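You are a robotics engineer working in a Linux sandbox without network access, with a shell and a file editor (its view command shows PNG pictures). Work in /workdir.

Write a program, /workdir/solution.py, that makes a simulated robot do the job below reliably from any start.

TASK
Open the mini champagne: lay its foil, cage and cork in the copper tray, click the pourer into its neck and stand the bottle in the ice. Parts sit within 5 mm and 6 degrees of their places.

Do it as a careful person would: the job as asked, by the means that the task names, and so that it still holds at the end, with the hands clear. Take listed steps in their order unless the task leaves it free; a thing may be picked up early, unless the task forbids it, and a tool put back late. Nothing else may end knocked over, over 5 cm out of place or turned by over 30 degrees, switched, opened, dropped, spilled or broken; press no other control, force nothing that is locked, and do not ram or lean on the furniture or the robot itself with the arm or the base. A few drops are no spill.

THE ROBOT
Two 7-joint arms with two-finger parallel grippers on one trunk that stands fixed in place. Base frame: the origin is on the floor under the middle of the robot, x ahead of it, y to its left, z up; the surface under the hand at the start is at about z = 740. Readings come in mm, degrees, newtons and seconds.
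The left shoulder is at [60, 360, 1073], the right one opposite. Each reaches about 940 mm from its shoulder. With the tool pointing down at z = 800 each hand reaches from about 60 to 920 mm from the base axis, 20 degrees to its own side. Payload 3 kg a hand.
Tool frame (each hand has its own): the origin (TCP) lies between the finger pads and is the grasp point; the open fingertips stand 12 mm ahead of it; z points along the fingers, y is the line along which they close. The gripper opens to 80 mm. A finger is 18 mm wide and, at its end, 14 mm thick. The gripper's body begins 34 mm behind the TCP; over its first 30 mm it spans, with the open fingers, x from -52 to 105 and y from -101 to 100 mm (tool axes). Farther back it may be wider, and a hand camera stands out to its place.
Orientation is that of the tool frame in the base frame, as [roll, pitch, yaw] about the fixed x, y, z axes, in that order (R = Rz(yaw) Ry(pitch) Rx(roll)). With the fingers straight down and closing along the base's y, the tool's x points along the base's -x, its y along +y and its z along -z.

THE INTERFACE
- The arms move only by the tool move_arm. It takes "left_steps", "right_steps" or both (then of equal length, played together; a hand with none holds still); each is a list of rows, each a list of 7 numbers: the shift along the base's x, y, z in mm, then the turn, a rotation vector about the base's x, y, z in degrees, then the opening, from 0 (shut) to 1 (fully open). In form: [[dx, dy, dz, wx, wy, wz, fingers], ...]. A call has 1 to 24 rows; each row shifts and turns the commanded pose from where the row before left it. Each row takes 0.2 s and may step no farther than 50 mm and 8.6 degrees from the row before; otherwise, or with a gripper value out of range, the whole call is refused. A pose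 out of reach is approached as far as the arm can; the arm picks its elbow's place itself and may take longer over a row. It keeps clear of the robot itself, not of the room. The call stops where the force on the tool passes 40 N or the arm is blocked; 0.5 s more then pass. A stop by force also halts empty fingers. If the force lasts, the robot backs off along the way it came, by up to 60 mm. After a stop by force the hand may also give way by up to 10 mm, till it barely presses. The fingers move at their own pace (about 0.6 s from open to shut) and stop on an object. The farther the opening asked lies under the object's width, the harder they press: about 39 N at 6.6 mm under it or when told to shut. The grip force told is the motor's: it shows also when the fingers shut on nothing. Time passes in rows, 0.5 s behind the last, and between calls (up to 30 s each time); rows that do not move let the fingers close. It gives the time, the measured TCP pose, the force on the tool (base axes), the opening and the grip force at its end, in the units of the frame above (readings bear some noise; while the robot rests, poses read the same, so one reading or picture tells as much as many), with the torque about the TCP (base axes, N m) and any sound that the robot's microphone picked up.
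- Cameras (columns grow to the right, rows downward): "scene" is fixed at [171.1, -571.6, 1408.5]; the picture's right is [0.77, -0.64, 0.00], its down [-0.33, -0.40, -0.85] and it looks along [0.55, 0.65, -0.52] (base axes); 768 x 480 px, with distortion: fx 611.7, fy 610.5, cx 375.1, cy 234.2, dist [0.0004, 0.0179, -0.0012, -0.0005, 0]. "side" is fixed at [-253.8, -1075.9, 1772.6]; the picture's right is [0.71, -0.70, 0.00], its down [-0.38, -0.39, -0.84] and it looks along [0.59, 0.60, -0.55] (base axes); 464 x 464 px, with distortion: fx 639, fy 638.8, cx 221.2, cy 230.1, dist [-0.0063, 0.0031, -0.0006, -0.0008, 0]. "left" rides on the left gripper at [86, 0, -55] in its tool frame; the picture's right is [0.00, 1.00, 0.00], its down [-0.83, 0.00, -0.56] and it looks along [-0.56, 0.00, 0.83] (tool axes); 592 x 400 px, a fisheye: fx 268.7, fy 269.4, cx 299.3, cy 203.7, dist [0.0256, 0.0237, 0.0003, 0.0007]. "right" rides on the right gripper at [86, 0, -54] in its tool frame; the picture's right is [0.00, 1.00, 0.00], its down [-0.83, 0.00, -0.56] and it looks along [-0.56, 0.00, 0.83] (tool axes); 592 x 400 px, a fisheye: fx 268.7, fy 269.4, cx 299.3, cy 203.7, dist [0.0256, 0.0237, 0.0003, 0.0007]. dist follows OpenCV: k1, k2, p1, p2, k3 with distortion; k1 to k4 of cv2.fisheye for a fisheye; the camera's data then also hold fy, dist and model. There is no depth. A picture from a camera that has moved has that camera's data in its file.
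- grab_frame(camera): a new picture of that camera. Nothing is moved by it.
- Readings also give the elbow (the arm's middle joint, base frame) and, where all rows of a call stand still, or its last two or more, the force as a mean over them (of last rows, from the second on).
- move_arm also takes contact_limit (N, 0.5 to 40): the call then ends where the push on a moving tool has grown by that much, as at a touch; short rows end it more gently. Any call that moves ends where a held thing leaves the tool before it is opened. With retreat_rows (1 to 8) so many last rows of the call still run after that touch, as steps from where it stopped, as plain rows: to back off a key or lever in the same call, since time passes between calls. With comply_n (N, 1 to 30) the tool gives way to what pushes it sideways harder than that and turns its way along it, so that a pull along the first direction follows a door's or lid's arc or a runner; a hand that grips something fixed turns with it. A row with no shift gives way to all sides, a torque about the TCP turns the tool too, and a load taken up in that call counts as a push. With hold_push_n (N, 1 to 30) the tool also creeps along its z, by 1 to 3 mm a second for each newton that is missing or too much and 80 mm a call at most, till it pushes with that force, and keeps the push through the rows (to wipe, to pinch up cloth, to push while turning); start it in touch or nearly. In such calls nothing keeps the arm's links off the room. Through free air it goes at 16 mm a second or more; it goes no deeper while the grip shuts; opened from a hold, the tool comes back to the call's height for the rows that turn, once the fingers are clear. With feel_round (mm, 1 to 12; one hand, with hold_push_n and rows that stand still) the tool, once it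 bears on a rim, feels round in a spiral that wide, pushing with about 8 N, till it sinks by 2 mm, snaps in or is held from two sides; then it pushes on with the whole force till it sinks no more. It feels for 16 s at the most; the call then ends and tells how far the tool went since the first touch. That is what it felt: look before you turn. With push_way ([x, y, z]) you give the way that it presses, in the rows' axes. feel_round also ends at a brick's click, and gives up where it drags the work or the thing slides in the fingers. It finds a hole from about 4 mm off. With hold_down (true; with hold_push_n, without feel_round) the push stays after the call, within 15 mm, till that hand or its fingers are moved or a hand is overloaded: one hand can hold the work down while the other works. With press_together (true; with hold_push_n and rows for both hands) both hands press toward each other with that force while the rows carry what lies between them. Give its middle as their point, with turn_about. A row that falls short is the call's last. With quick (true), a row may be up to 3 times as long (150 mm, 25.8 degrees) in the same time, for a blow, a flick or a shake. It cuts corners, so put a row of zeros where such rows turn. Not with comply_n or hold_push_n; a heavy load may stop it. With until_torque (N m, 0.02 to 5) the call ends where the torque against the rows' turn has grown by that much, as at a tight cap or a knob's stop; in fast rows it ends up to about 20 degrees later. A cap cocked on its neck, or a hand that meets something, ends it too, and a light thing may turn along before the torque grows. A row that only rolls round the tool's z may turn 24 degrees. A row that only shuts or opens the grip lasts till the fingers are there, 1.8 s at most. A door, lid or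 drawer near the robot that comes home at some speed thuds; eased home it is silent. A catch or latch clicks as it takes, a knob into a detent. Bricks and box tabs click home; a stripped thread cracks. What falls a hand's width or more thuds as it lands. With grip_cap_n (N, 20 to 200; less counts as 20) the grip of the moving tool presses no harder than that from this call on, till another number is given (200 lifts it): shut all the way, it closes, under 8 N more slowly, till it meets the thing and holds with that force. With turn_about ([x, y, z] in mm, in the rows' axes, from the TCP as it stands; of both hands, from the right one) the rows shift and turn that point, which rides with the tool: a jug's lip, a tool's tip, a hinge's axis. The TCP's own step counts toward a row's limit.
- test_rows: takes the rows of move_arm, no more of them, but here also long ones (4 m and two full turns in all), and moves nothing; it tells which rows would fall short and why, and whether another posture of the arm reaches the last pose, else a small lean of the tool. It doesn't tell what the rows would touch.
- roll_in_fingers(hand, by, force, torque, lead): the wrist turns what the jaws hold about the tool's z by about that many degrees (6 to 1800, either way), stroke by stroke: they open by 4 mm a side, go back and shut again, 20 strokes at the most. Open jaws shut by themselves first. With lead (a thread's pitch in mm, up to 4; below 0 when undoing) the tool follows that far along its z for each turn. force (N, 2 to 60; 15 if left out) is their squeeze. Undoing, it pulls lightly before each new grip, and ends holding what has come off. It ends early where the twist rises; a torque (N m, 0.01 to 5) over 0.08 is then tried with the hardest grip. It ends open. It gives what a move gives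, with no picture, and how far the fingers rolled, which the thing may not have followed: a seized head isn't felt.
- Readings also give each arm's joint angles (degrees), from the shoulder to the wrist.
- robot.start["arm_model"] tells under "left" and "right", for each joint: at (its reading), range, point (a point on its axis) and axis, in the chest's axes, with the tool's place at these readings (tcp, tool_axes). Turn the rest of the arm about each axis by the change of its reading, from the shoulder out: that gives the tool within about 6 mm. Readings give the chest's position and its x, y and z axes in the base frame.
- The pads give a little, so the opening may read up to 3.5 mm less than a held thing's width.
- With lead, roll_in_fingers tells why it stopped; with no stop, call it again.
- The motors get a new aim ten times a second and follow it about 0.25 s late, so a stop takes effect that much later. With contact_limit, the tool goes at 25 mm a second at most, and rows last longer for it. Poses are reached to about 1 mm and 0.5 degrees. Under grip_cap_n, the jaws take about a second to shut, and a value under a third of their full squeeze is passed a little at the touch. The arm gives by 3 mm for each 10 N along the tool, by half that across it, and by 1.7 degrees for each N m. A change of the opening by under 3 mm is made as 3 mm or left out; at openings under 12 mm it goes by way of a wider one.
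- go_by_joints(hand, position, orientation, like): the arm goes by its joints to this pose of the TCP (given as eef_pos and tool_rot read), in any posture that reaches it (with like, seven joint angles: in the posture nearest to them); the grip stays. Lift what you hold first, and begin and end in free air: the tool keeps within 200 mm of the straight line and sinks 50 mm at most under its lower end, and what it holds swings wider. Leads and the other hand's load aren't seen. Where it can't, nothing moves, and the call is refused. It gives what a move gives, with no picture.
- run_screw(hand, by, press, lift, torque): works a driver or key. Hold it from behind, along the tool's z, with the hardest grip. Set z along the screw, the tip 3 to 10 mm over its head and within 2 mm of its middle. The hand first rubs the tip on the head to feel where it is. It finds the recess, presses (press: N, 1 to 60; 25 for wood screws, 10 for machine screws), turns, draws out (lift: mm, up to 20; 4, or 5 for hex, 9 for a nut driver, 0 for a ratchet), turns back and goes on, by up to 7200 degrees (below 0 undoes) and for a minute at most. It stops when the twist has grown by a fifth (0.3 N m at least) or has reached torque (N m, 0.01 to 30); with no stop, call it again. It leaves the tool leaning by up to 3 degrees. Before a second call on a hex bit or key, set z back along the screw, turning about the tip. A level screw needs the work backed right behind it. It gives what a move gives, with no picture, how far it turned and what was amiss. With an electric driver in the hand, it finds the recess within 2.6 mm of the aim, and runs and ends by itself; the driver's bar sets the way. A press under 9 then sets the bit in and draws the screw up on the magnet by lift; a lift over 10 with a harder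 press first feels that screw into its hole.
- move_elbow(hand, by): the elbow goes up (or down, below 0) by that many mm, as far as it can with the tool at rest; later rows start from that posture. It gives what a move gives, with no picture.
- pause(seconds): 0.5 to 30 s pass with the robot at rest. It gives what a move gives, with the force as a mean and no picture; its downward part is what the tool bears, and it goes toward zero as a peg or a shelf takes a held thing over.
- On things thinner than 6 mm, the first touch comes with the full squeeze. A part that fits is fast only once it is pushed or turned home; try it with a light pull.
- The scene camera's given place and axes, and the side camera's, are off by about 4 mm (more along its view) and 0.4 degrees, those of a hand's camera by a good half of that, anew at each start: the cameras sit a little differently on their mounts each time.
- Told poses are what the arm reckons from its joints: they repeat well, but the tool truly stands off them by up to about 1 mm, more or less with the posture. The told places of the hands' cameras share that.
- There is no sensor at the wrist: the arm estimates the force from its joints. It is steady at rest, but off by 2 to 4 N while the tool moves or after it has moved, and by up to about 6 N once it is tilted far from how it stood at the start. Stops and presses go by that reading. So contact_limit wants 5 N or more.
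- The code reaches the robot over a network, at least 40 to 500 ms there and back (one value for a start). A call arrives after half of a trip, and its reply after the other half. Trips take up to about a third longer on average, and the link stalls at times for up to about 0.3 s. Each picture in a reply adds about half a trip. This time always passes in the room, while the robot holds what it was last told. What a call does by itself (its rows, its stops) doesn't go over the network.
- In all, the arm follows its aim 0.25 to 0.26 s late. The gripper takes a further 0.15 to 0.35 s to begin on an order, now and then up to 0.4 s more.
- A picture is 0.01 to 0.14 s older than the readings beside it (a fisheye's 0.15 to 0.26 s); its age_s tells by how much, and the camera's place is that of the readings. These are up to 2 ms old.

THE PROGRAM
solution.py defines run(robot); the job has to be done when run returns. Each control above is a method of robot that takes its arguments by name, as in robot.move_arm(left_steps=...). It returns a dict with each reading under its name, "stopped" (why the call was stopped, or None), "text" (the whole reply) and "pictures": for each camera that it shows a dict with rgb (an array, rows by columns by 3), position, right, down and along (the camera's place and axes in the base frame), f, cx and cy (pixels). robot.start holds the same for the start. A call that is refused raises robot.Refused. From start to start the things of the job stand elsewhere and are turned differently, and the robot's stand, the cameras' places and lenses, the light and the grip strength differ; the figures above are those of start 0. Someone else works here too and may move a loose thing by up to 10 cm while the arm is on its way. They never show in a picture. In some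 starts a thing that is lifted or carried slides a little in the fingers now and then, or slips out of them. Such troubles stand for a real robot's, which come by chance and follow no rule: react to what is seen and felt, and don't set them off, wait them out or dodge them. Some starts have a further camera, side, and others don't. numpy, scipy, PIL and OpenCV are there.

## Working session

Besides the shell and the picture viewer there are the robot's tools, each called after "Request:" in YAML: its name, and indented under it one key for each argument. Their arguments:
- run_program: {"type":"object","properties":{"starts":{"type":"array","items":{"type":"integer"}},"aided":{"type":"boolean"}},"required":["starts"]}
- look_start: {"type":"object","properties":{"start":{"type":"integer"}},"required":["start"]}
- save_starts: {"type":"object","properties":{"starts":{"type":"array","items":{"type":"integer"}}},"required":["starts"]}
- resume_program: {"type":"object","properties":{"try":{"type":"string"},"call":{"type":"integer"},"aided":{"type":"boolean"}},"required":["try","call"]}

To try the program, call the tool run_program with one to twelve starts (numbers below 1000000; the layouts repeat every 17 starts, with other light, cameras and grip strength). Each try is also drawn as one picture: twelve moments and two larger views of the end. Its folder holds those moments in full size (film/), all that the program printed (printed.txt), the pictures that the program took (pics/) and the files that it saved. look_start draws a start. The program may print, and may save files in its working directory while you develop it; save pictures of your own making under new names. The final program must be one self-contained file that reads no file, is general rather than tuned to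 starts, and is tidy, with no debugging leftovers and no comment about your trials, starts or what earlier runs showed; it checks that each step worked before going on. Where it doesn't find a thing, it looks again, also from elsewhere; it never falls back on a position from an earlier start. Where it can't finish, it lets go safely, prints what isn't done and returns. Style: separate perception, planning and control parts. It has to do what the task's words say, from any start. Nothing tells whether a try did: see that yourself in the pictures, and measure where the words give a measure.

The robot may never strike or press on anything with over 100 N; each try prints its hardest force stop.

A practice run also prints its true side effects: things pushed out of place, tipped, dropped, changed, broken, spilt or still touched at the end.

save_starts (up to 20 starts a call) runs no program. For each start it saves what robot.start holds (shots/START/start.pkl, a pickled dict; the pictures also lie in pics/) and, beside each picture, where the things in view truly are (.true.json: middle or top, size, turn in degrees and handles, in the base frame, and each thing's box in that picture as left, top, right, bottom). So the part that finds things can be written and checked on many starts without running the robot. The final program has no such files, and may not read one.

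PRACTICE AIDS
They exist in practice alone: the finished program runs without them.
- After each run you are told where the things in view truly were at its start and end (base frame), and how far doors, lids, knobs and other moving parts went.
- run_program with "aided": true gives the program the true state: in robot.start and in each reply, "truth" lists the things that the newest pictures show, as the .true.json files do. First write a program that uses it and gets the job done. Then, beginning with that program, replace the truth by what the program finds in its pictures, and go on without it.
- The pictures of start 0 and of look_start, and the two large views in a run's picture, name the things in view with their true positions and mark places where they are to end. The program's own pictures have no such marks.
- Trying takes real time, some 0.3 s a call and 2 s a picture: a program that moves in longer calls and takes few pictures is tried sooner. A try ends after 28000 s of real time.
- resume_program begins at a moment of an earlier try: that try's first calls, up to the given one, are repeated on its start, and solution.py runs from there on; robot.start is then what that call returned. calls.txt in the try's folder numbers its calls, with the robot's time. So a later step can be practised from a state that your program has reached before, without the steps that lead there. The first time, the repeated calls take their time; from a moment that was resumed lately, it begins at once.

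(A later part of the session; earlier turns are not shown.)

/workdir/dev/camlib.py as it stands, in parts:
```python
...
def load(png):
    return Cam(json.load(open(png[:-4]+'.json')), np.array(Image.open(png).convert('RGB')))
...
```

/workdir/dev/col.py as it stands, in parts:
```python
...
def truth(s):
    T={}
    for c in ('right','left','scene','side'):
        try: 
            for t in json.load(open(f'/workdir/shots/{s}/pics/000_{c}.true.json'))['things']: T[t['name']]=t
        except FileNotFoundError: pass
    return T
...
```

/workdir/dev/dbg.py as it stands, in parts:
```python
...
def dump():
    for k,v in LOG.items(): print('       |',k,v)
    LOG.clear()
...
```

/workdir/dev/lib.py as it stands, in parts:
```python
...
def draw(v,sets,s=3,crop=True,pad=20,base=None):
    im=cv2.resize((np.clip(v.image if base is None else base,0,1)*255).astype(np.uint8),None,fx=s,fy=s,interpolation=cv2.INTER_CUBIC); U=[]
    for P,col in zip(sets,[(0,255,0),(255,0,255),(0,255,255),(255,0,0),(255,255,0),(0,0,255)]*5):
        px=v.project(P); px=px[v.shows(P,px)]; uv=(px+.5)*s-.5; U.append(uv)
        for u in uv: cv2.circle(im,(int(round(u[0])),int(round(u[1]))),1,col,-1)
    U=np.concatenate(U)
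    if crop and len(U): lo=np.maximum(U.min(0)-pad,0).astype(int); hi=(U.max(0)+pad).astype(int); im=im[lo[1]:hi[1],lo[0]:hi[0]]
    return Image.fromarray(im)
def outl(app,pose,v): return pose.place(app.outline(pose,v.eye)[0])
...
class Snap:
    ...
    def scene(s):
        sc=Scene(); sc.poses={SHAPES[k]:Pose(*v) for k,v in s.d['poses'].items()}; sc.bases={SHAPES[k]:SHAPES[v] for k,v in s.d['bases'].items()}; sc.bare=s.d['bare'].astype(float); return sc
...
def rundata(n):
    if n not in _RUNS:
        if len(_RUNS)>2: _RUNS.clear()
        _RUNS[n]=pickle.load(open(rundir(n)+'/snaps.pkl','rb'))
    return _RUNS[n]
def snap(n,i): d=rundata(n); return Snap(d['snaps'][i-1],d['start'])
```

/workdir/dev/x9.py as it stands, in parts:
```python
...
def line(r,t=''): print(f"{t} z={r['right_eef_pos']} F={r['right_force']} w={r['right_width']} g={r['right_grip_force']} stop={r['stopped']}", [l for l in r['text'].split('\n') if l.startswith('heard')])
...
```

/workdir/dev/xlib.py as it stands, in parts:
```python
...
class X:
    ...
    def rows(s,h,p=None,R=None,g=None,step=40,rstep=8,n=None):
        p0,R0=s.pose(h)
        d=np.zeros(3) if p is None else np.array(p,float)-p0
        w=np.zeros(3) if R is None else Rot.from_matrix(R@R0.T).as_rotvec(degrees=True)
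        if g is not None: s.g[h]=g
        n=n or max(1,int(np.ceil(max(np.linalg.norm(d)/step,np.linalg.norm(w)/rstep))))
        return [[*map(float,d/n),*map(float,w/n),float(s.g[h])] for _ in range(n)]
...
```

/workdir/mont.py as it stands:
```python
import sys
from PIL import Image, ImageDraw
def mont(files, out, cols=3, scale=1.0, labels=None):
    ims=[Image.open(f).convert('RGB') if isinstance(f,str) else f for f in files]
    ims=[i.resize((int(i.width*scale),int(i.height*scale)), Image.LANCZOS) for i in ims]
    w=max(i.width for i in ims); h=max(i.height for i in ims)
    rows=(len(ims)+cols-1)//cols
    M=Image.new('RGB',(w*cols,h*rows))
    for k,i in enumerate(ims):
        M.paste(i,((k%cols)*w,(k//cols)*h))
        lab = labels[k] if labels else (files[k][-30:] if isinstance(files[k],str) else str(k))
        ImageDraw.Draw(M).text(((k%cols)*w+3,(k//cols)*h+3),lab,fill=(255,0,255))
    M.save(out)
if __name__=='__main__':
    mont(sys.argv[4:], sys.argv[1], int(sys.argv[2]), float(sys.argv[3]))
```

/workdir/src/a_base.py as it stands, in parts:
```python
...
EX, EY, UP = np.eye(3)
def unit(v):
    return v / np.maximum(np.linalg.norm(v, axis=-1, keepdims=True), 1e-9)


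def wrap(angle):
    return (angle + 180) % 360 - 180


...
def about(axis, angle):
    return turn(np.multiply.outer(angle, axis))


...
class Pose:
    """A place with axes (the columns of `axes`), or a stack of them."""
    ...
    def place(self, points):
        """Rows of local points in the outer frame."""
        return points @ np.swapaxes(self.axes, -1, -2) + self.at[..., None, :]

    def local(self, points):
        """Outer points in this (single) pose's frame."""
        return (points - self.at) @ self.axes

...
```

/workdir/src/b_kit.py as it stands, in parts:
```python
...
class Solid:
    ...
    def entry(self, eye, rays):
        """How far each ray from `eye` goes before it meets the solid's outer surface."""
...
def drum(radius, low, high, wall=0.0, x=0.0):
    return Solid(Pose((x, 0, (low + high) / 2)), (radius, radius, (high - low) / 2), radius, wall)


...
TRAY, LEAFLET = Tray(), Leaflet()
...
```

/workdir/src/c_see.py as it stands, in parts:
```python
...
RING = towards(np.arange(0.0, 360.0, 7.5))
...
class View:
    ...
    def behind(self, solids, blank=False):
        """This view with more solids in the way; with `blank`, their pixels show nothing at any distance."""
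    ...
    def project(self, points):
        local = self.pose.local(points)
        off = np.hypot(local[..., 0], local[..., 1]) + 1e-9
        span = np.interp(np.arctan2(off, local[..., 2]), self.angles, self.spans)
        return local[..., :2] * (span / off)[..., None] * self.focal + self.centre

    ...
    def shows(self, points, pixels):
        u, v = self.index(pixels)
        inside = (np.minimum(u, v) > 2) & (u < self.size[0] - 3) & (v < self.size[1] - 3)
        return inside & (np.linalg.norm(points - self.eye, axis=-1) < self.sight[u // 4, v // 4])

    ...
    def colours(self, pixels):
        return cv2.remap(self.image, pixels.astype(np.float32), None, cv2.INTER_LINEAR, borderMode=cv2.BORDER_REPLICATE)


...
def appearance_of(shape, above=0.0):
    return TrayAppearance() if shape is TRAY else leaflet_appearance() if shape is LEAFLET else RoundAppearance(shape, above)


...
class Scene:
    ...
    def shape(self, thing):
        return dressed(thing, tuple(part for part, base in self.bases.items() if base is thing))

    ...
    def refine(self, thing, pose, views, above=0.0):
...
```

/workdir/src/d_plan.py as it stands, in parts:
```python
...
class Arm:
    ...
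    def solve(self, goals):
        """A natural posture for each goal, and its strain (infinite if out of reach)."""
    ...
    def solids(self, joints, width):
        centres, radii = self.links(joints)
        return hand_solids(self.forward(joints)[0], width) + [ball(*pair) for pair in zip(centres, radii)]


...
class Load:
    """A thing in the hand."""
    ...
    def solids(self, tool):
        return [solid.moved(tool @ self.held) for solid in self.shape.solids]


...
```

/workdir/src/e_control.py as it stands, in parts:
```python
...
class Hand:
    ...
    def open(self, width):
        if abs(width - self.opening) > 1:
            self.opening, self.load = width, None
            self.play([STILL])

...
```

Request:
resume_program:
  try: "026_start5"
  call: 13
  aided: true

```text
start 5: the program ran to its end; ended at 34 s after 12 calls; force stops 0; side effects: none; picture: runs/030_start5/film.png
truly, at the start (base frame, mm): chiller tray middle [584.0, -57.0, 788.0], turned -167.0 degrees; mini champagne bottle middle [317.0, -6.0, 835.0], turned 121.0 degrees; gold foil middle [317.0, -6.0, 932.0], turned 121.0 degrees; copper pourer middle [540.0, -215.0, 777.0], turned 0.0 degrees; bottle leaflet middle [560.0, 235.0, 873.0], turned -11.0 degrees
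truly, at the end (base frame, mm): chiller tray middle [584.0, -57.0, 788.0], turned -167.0 degrees; mini champagne bottle middle [405.0, 81.0, 768.0], turned 124.0 degrees; gold foil middle [485.0, 135.0, 768.0], turned 124.0 degrees; copper pourer middle [540.0, -215.0, 777.0], turned 0.0 degrees
['stopped', 'text', 'time', 'left_eef_pos', 'left_tool_rot', 'left_force', 'left_moment', 'left_width', 'left_grip_force', 'left_joint angles', 'left_elbow', 'right_eef_pos', 'right_tool_rot', 'right_force', 'right_moment', 'right_width', 'right_grip_force', 'right_joint angles', 'right_elbow', 'chest position', 'chest axes', 'truth', 'pictures', 'arm_model']
x- left hand would fall short: row 19, 20 (row 19: the arm would meet the robot's body; short by 14.0 mm and 0.0 degrees; no clear posture reaches the last pose from here; it does with the tool turned by [-7.0, 13.0, 4.0] degrees about the base axes)
x- low left hand would fall short: row 20, 21 (row 20: the arm would meet the robot's body; short by 16.0 mm and 0.0 degrees; no clear posture reaches the last pose from here; it does with the tool turned by [-14.0, 25.0, 8.0] degrees about the base axes)
y- left hand would fall short: row 3, 4, 5, 6, 7, 8, 9, 10, 11, 12, 13, 14, 15, 16, 17, 18, 19, 20 (row 3: the arm would meet the other arm; short by 6.0 mm and 0.0 degrees; no clear posture reaches the last pose from here)
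no [ 92.  20.  -9. 126. -44.  69.  13.] [  65.  175. 1342.  108. -105. 1070.] go_by_joints was refused: it found no way there; nothing moved
ok [ 86.  11.  -7. 125. -20.  70.  13.] [ 85.  11.  -6. 125. -20.  70.  13.] [  80.  220. 1367.  146.  -99. 1149.]
ok [ 85.  15.  -9. 126. -44.  69.  13.] [ 83.  15.  -7. 126. -45.  70.  14.] [  87.  201. 1357.  169.  -94. 1112.]
ok [ 80.  20.  -9. 126. -44.  69.  13.] [ 78.  20.  -7. 126. -44.  70.  13.] [ 105.  180. 1342.  208.  -85. 1071.]
ok [ 75.  20.  -9. 140. -70.  69.  13.] [ 77.  20. -11. 140. -69.  68.  13.] [ 120.  185. 1342.  220.   -1. 1011.]
```

```bash
cd /workdir/dev && cat > w5.py <<'EOF'
from lib import *
ims=[]
for run,i in (((26,7),11),((26,7),12),((26,9),33),((24,0),9)):
    s=snap(run,i); sc=s.scene(); t=s.truth['tray']; true=Pose((*t['centre'][:2],740),about(UP,t['yaw']))
    v=s.view.behind(sc.solids(TRAY)+(Load(sc.shape(s.load),s.held,None).solids(s.tool) if s.load else []))
    a=appearance_of(TRAY); p,sup=sc.refine(TRAY,true,[v]); print(run,i,p.at-true.at,wrap(p.yaw-true.yaw),sup,v.eye)
    ims.append(draw(v,[outl(a,p,v)],s=2,crop=False))
mont(ims,'../view/a.png',2,0.85)
EOF
python w5.py
```

```text
(26, 7) 11 [3.02 0.79 2.91] -0.08239893670804577 0.6502732240437158 [ 782.76 -257.64  962.11]
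(26, 7) 12 [1.74 0.33 0.5 ] -1.150138975558292 0.5436241610738255 [ 772.56 -242.04  906.51]
(26, 9) 33 [-3.82 -0.53 -0.05] -1.0652618304193027 0.7981651376146789 [ 740.51 -108.97 1128.11]
(24, 0) 9 [ 3.01 -0.87  1.44] 0.9137410723005814 0.6598639455782312 [ 780.52 -115.46  948.07]
```

View /workdir/view/a.png

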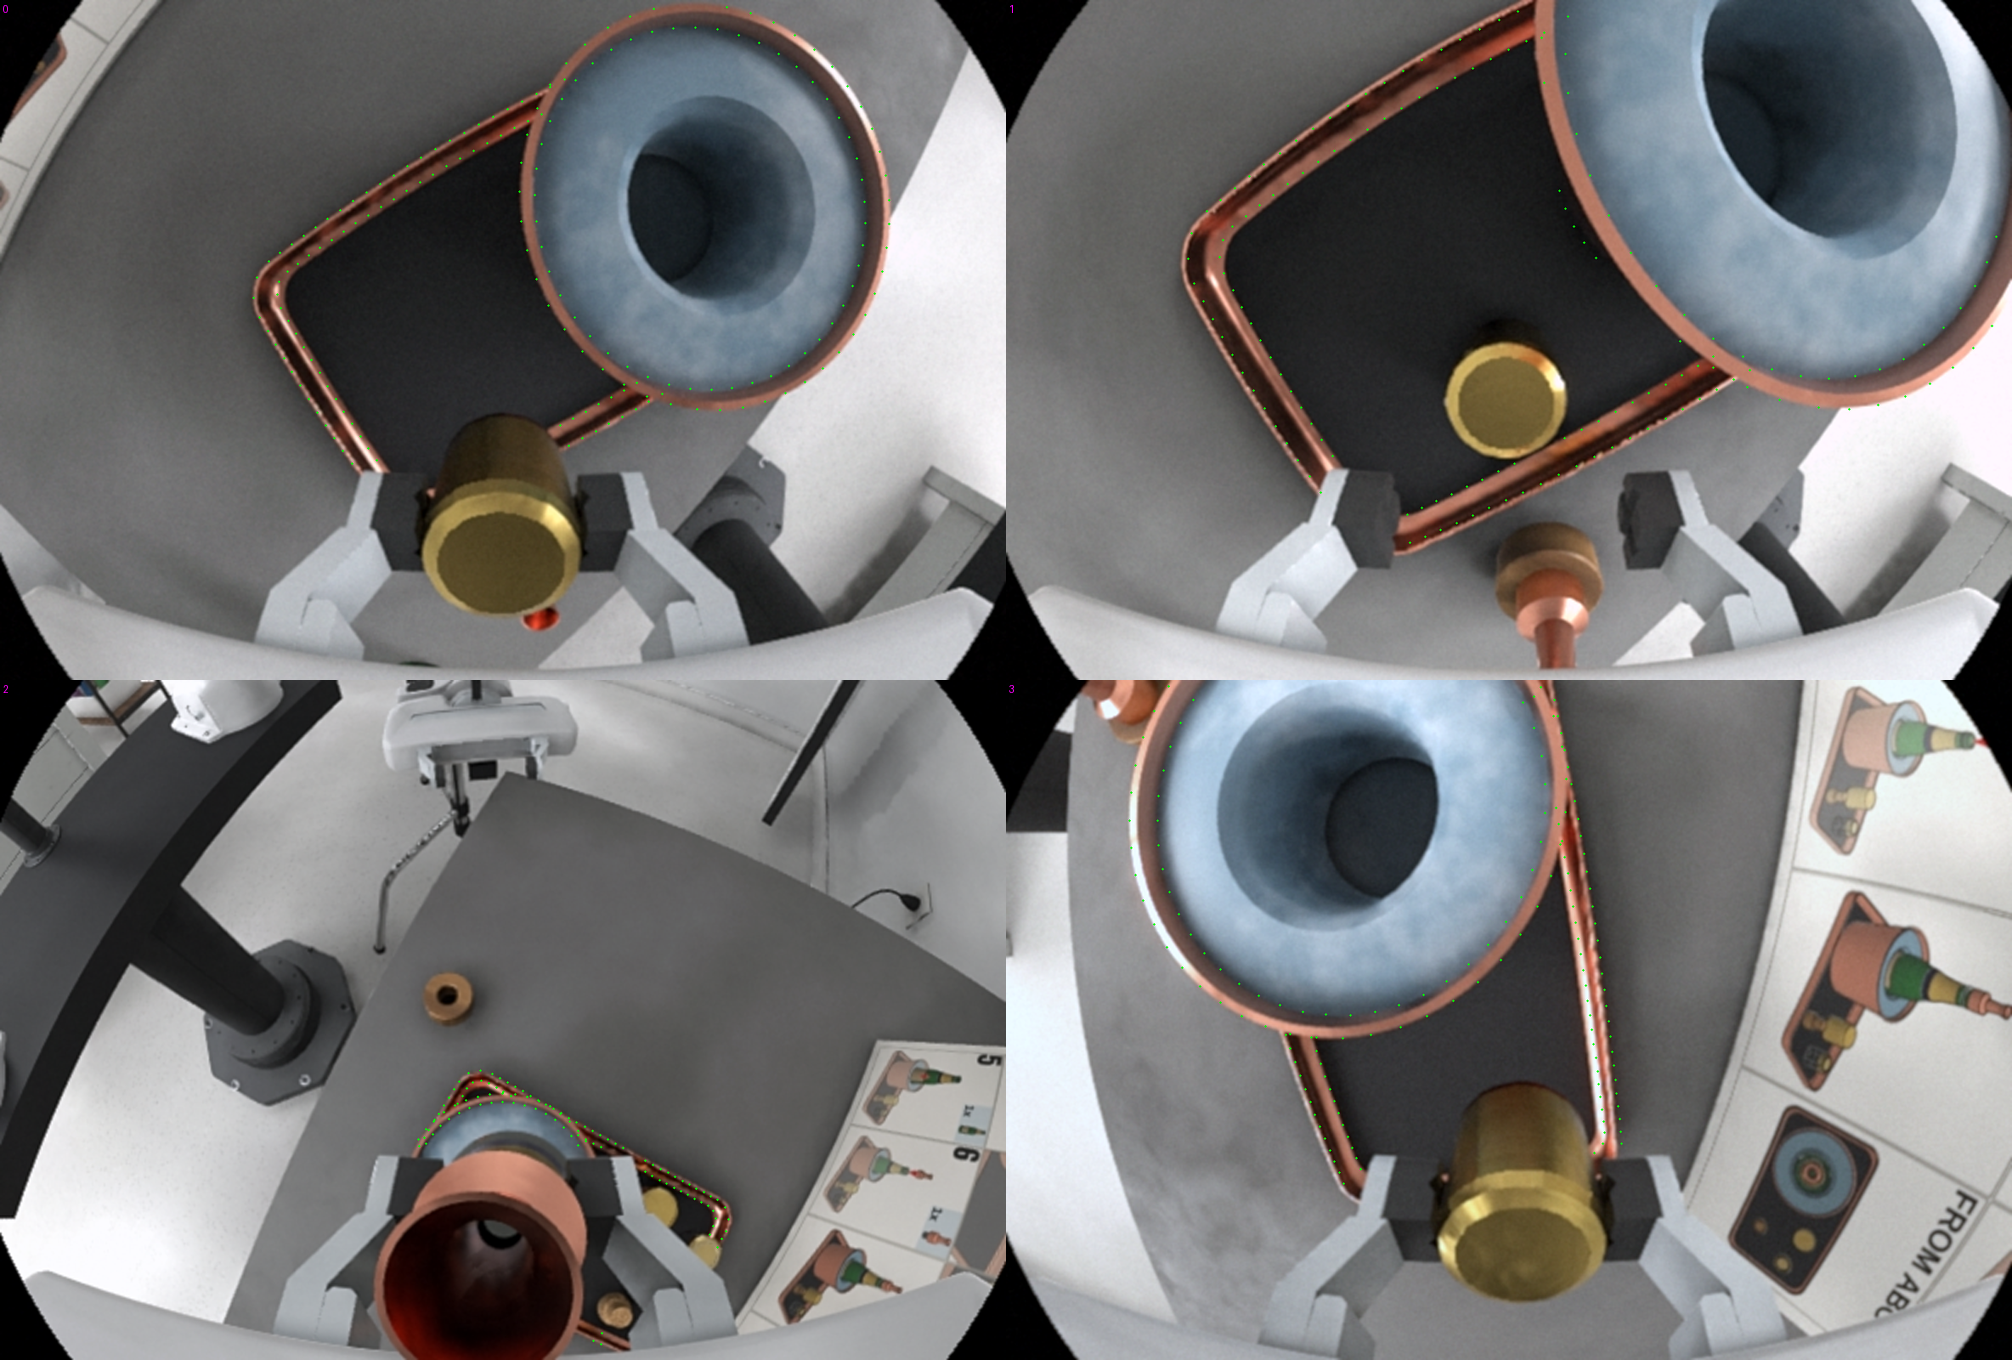

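```bash
cd /workdir/dev && cat >> lib.py <<'EOF'
def scatter(sets,xr,yr,title='',size=(620,420),lines=()):
    im=np.full((size[1],size[0],3),255,np.uint8)
    def px(x,y): return np.stack([(np.asarray(x)-xr[0])/(xr[1]-xr[0])*size[0],(yr[1]-np.asarray(y))/(yr[1]-yr[0])*size[1]],-1).astype(int)
    for ax,r in enumerate((xr,yr)):
        st=next(s for s in (.25,.5,1,2,5,10,20,50,100) if (r[1]-r[0])/s<17)
        for v in np.arange(np.ceil(r[0]/st)*st,r[1],st):
            a,b=(px(v,yr[0]),px(v,yr[1])) if ax==0 else (px(xr[0],v),px(xr[1],v))
            cv2.line(im,tuple(map(int,a)),tuple(map(int,b)),(215,215,215) if v else (120,120,120),1); cv2.putText(im,f'{v:g}',(int(a[0])+2,int(a[1])-3),0,.38,(0,0,0))
    for (x,y),col in zip(sets,[(220,0,0),(0,0,220),(0,150,0),(200,120,0),(150,0,150),(0,160,160)]*9):
        for u in px(x,y): cv2.circle(im,tuple(map(int,u)),1,col,-1 if len(x)<1500 else 0) if len(x)<1500 else (0<=u[0]<size[0] and 0<=u[1]<size[1] and im.__setitem__((u[1],u[0]),col))
    for x,y in lines: cv2.polylines(im,[px(x,y).astype(np.int32)],False,(0,0,0),1)
    cv2.putText(im,title,(60,14),0,.5,(0,0,0)); return Image.fromarray(im)
def all_snaps(runs):
    for run in runs:
        for i in range(3,len(rundata(run)['snaps'])+1): yield run,i,snap(run,i)
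EOF
cat > w6.py <<'EOF'
# cross-sections of the tray from sight lines
from lib import *
a=appearance_of(TRAY); D={k:[] for k in ('rim out','rim in','wall out','wall in')}
for run,i,s in all_snaps([(24,0),(24,3),(24,6),(26,2),(26,7),(26,9)]):
    t=s.truth.get('tray')
    if not t: continue
    T=Pose((*t['centre'][:2],740),about(UP,t['yaw'])); sc=s.scene()
    if TRAY not in sc.poses: continue
    v=s.view.behind(sc.solids(TRAY)+(Load(sc.shape(s.load),s.held,None).solids(s.tool) if s.load else [])); eye=T.local(v.eye)
    for name,track,nor,r0,h0,sign in (('rim out',a.track,a.normals,0,17,1),('rim in',a.track,a.normals,-7,10,-1),('wall out',a.pivot+0*RING,RING,62,96,1),('wall in',a.pivot+0*RING,RING,58,92,-1)):
        offs=r0+np.arange(-14,14,.1)*(1 if 'rim' in name else .5)
        pts=track[:,None]+offs[:,None]*nor[:,None]+h0*UP; mid=pts[:,len(offs)//2]
        dist=np.linalg.norm(mid-eye,axis=1); px=v.project(T.place(pts.reshape(-1,3))).reshape(*pts.shape[:2],2)
        ok=v.shows(T.place(pts.reshape(-1,3)),px.reshape(-1,2)).reshape(pts.shape[:2]).all(1)&(dist<300)
        if 'rim' in name: ok&=drum(70,0,98,x=-55).entry(eye,unit(mid-eye))>dist
        if not ok.any(): continue
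        c=v.colours(px); red=(c[...,0]-(c[...,1]+c[...,2])/2)
        g=-sign*gaussian_filter1d(red,5,axis=1,order=1); lvl=gaussian_filter1d(red,5,axis=1)
        for k in np.flatnonzero(ok):
            cand=np.flatnonzero(lvl[k]>.1)
            if len(cand)<3: continue
            j=cand[-1] if sign>0 else cand[0]
            if not 15<j<len(offs)-15: continue
            j=j-14+np.argmax(g[k,j-14:j+15]); p=pts[k,j]
            D[name].append((((p-eye)@nor[k])/(eye[2]-h0),offs[j],abs(nor[k][0]),nor[k][0],h0))
pickle.dump(D,open('sect.pkl','wb'))
EOF
python w6.py && cat > w7.py <<'EOF'
from lib import *
D=pickle.load(open('sect.pkl','rb')); ims=[]; a=appearance_of(TRAY); t=np.linspace(-1.2,1.2,50)
for (name,d),sec,yr in zip(D.items(),a.rim+a.wall,((-8,12),(-20,2),(56,70),(51,65))):
    d=np.array(d); sec=np.array(sec); f=np.max if 'out' in name else np.min
    model=f(sec[:,:1]+(sec[:,1:]-d[0,4])*t,0)
    m=[d[:,2]<.05,d[:,3]>.95,d[:,3]<-.95,(d[:,2]>.05)&(d[:,2]<.95)]
    ims.append(scatter([(d[k,0],d[k,1]) for k in m],(-1.2,1.2),yr,f'{name} h0={d[0,4]} red long sides, blue +x end, green -x end, orange corners',lines=[(t,model)],size=(800,480)))
mont(ims,'../view/a.png',2)
EOF
python w7.py
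```

```text
(no output)
```

View /workdir/view/a.png

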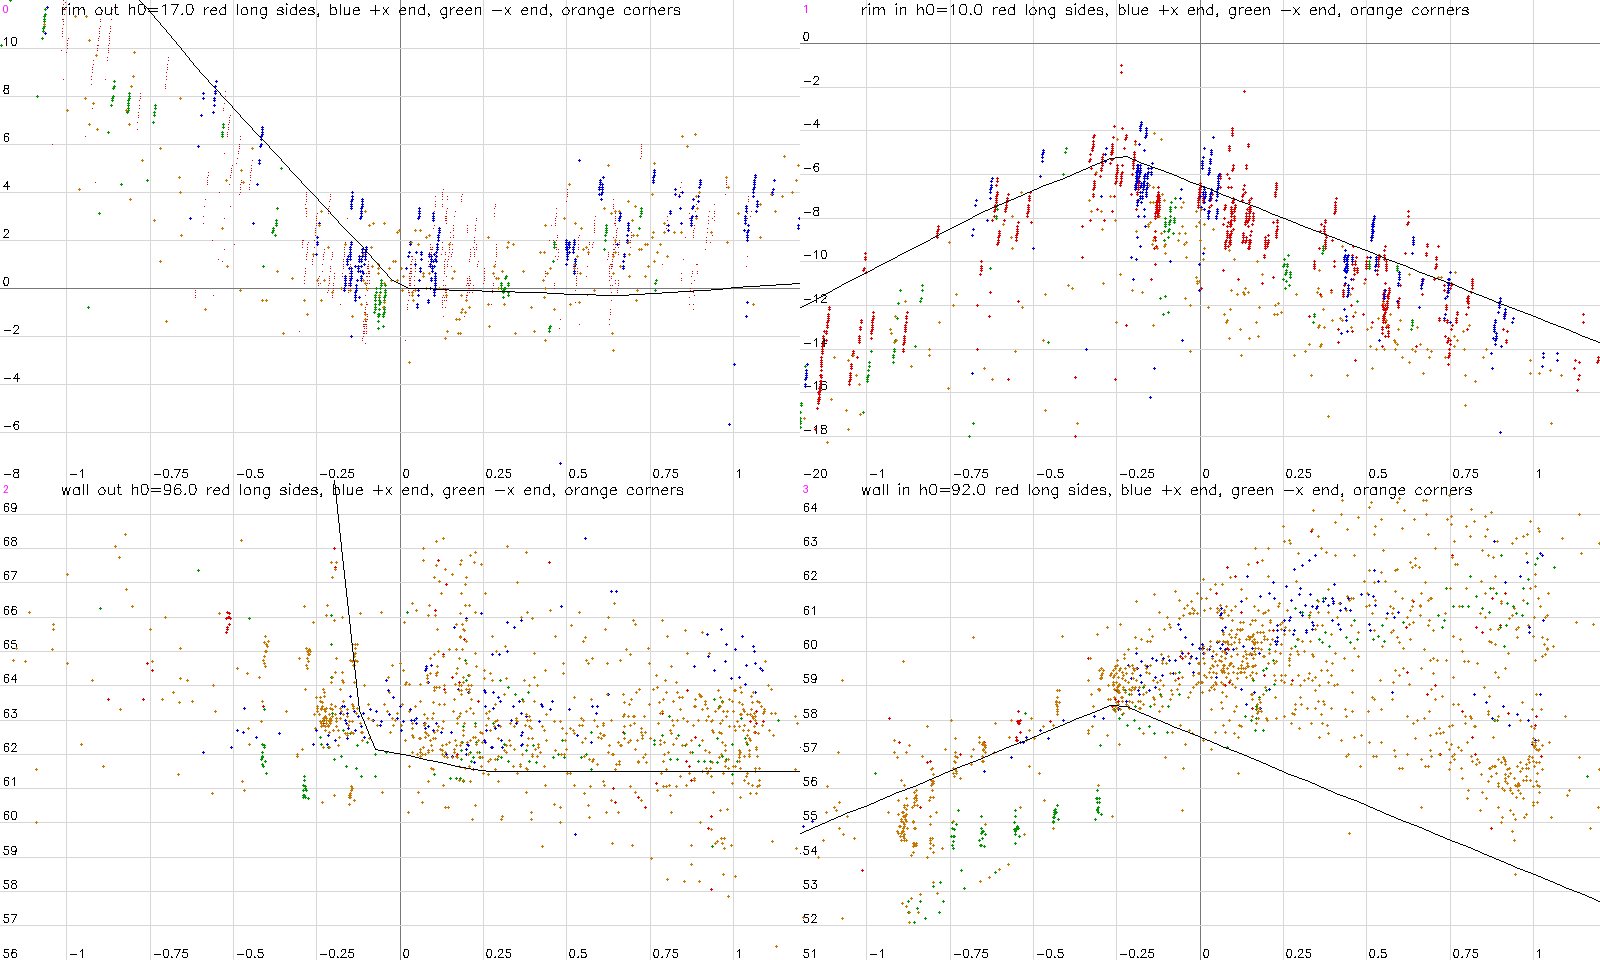

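```bash
cd /workdir/dev && cat > w6.py <<'EOF'
# sight lines to the tray's edges, joint fit of its sections
from lib import *
from scipy.optimize import least_squares
a=appearance_of(TRAY); M=[]; nv=0
for run,i,s in all_snaps([(24,0),(24,3),(24,6),(26,2),(26,7),(26,9)]):
    t=s.truth.get('tray'); sc=s.scene()
    if not t or TRAY not in sc.poses: continue
    T=Pose((*t['centre'][:2],740),about(UP,t['yaw']))
    v=s.view.behind(sc.solids(TRAY)+(Load(sc.shape(s.load),s.held,None).solids(s.tool) if s.load else [])); eye=T.local(v.eye); rows=[]
    for fam,(track,nor,r0,h0,sign) in enumerate(((a.track,a.normals,0,17,1),(a.track,a.normals,-7,10,-1),(a.pivot+0*RING,RING,62,96,1),(a.pivot+0*RING,RING,59,92,-1),(a.pivot+0*RING,RING,50,30,1))):
        offs=r0+np.arange(-14,14,.1)*(1,1,.5,.5,2)[fam]
        pts=track[:,None]+offs[:,None]*nor[:,None]+h0*UP; mid=pts[:,len(offs)//2]
        dist=np.linalg.norm(mid-eye,axis=1); px=v.project(T.place(pts.reshape(-1,3))).reshape(*pts.shape[:2],2)
        ok=v.shows(T.place(pts.reshape(-1,3)),px.reshape(-1,2)).reshape(pts.shape[:2]).all(1)&(dist<400)
        lean=np.sum((mid-eye)*nor,1)/(eye[2]-h0)
        if fam<2: ok&=drum(70,0,98,x=-55).entry(eye,unit(mid-eye))>dist
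        ok&=(np.abs(lean)<1.3)&((lean>-.2) if fam==2 else (lean<-.3)&(nor[:,0]>.7) if fam==4 else True)
        if not ok.any(): continue
        c=v.colours(px); red=(c[...,0]-(c[...,1]+c[...,2])/2)
        g=-sign*gaussian_filter1d(red,5,axis=1,order=1); lvl=gaussian_filter1d(red,5,axis=1)
        for k in np.flatnonzero(ok):
            cand=np.flatnonzero(lvl[k]>.08)
            if len(cand)<3: continue
            j=cand[-1] if sign>0 else cand[0]
            if not 15<j<len(offs)-15: continue
            j=j-14+np.argmax(g[k,j-14:j+15]); p=pts[k,j]
            rows.append((nv,fam,((p-eye)@nor[k])/(eye[2]-h0),offs[j],h0,*nor[k][:2],*p[:2],dist[k]))
    if len(rows)>60: M+=rows; nv+=1
np.save('sect.npy',np.array(M)); print(nv,len(M))
EOF
python w6.py && cat > w7.py <<'EOF'
from lib import *
M=np.load('sect.npy'); vi,fam,t,off,h0,nx,ny,x,y,dist=M.T; vi=vi.astype(int); fam=fam.astype(int)
J=np.stack([nx,ny,np.radians(1)*(-y*nx+x*ny),t],1); w0=200/dist.clip(150)
res=off.copy(); ch=np.zeros((vi.max()+1,4)); knots=np.arange(-1.3,1.31,.2)
corner=2*np.abs(nx*ny)
def basis(m,f):
    B=np.maximum(1-np.abs(t[m,None]-knots)/.2,0)
    ex=[corner[m],nx[m]**2*(np.abs(nx[m])>.95)] if f<2 else [nx[m]]
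    return np.column_stack([B]+ex)
w=w0.copy()
for it in range(25):
    r=off-np.sum(J*ch[vi],1); model=np.zeros(len(r)); co={}
    for f in range(5):
        m=fam==f; B=basis(m,f); co[f]=np.linalg.solve((B.T*w[m])@B+1e-3*np.eye(B.shape[1]),(B.T*w[m])@r[m]); model[m]=B@co[f]
    e=r-model; w=w0/(1+(e/(.5 if it>5 else 1.5))**2)
    for v in range(len(ch)):
        m=vi==v; ch[v]=np.linalg.solve((J[m].T*w[m])@J[m]+np.diag([.3,.3,1,20]),(J[m].T*w[m])@(off-model)[m])
print('view offsets',ch.mean(0),ch.std(0)); ims=[]
for f,(name,yr) in enumerate((('rim out',(-4,14)),('rim in',(-18,0)),('wall out',(58,68)),('wall in',(53,65)),('wall foot',(40,90)))):
    m=fam==f; ex=basis(m,f)[:,len(knots):]@co[f][len(knots):]; print(name,'extra',co[f][len(knots):],'mad',np.median(np.abs(e[m])),co[f][:len(knots)].round(1))
    ims.append(scatter([(t[m],r[m]-ex)],(-1.3,1.3),yr,f'{name} h0={h0[m][0]}',size=(640,420),lines=[(knots,co[f][:len(knots)])]))
mont(ims,'../view/a.png',3)
EOF
python w7.py
```

```text
92 10667
view offsets [ 0.91 -0.46  0.1  -0.  ] [1.06 1.05 0.19 0.14]
rim out extra [-0.53 -0.18] mad 0.3182005272068669 [ 0.  12.2 10.9  8.   5.5  2.1  0.1  0.5  1.1  1.7  2.5  3.1  3.6  5.6]
rim in extra [-2.69 -0.02] mad 0.27149740944959255 [-19.4 -13.6 -12.   -9.1  -7.4  -6.   -7.4  -8.3  -9.2 -10.4 -11.5 -12.7 -13.2 -15.4]
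wall out extra [-0.16] mad 0.2831006536236984 [ 0.   0.   0.   0.   0.  62.7 62.8 62.8 62.8 62.9 63.  63.2 63.4 63.3]
wall in extra [-0.13] mad 0.3468245920823314 [54.1 54.7 55.9 56.5 57.2 58.2 59.  59.8 60.3 60.4 57.8 56.6 56.7 55.8]
wall foot extra [20.23] mad 7.901438635944469 [11.2 30.2 31.9 44.7 23.2 31.6  0.   0.   0.   0.   0.   0.   0.   0. ]
```

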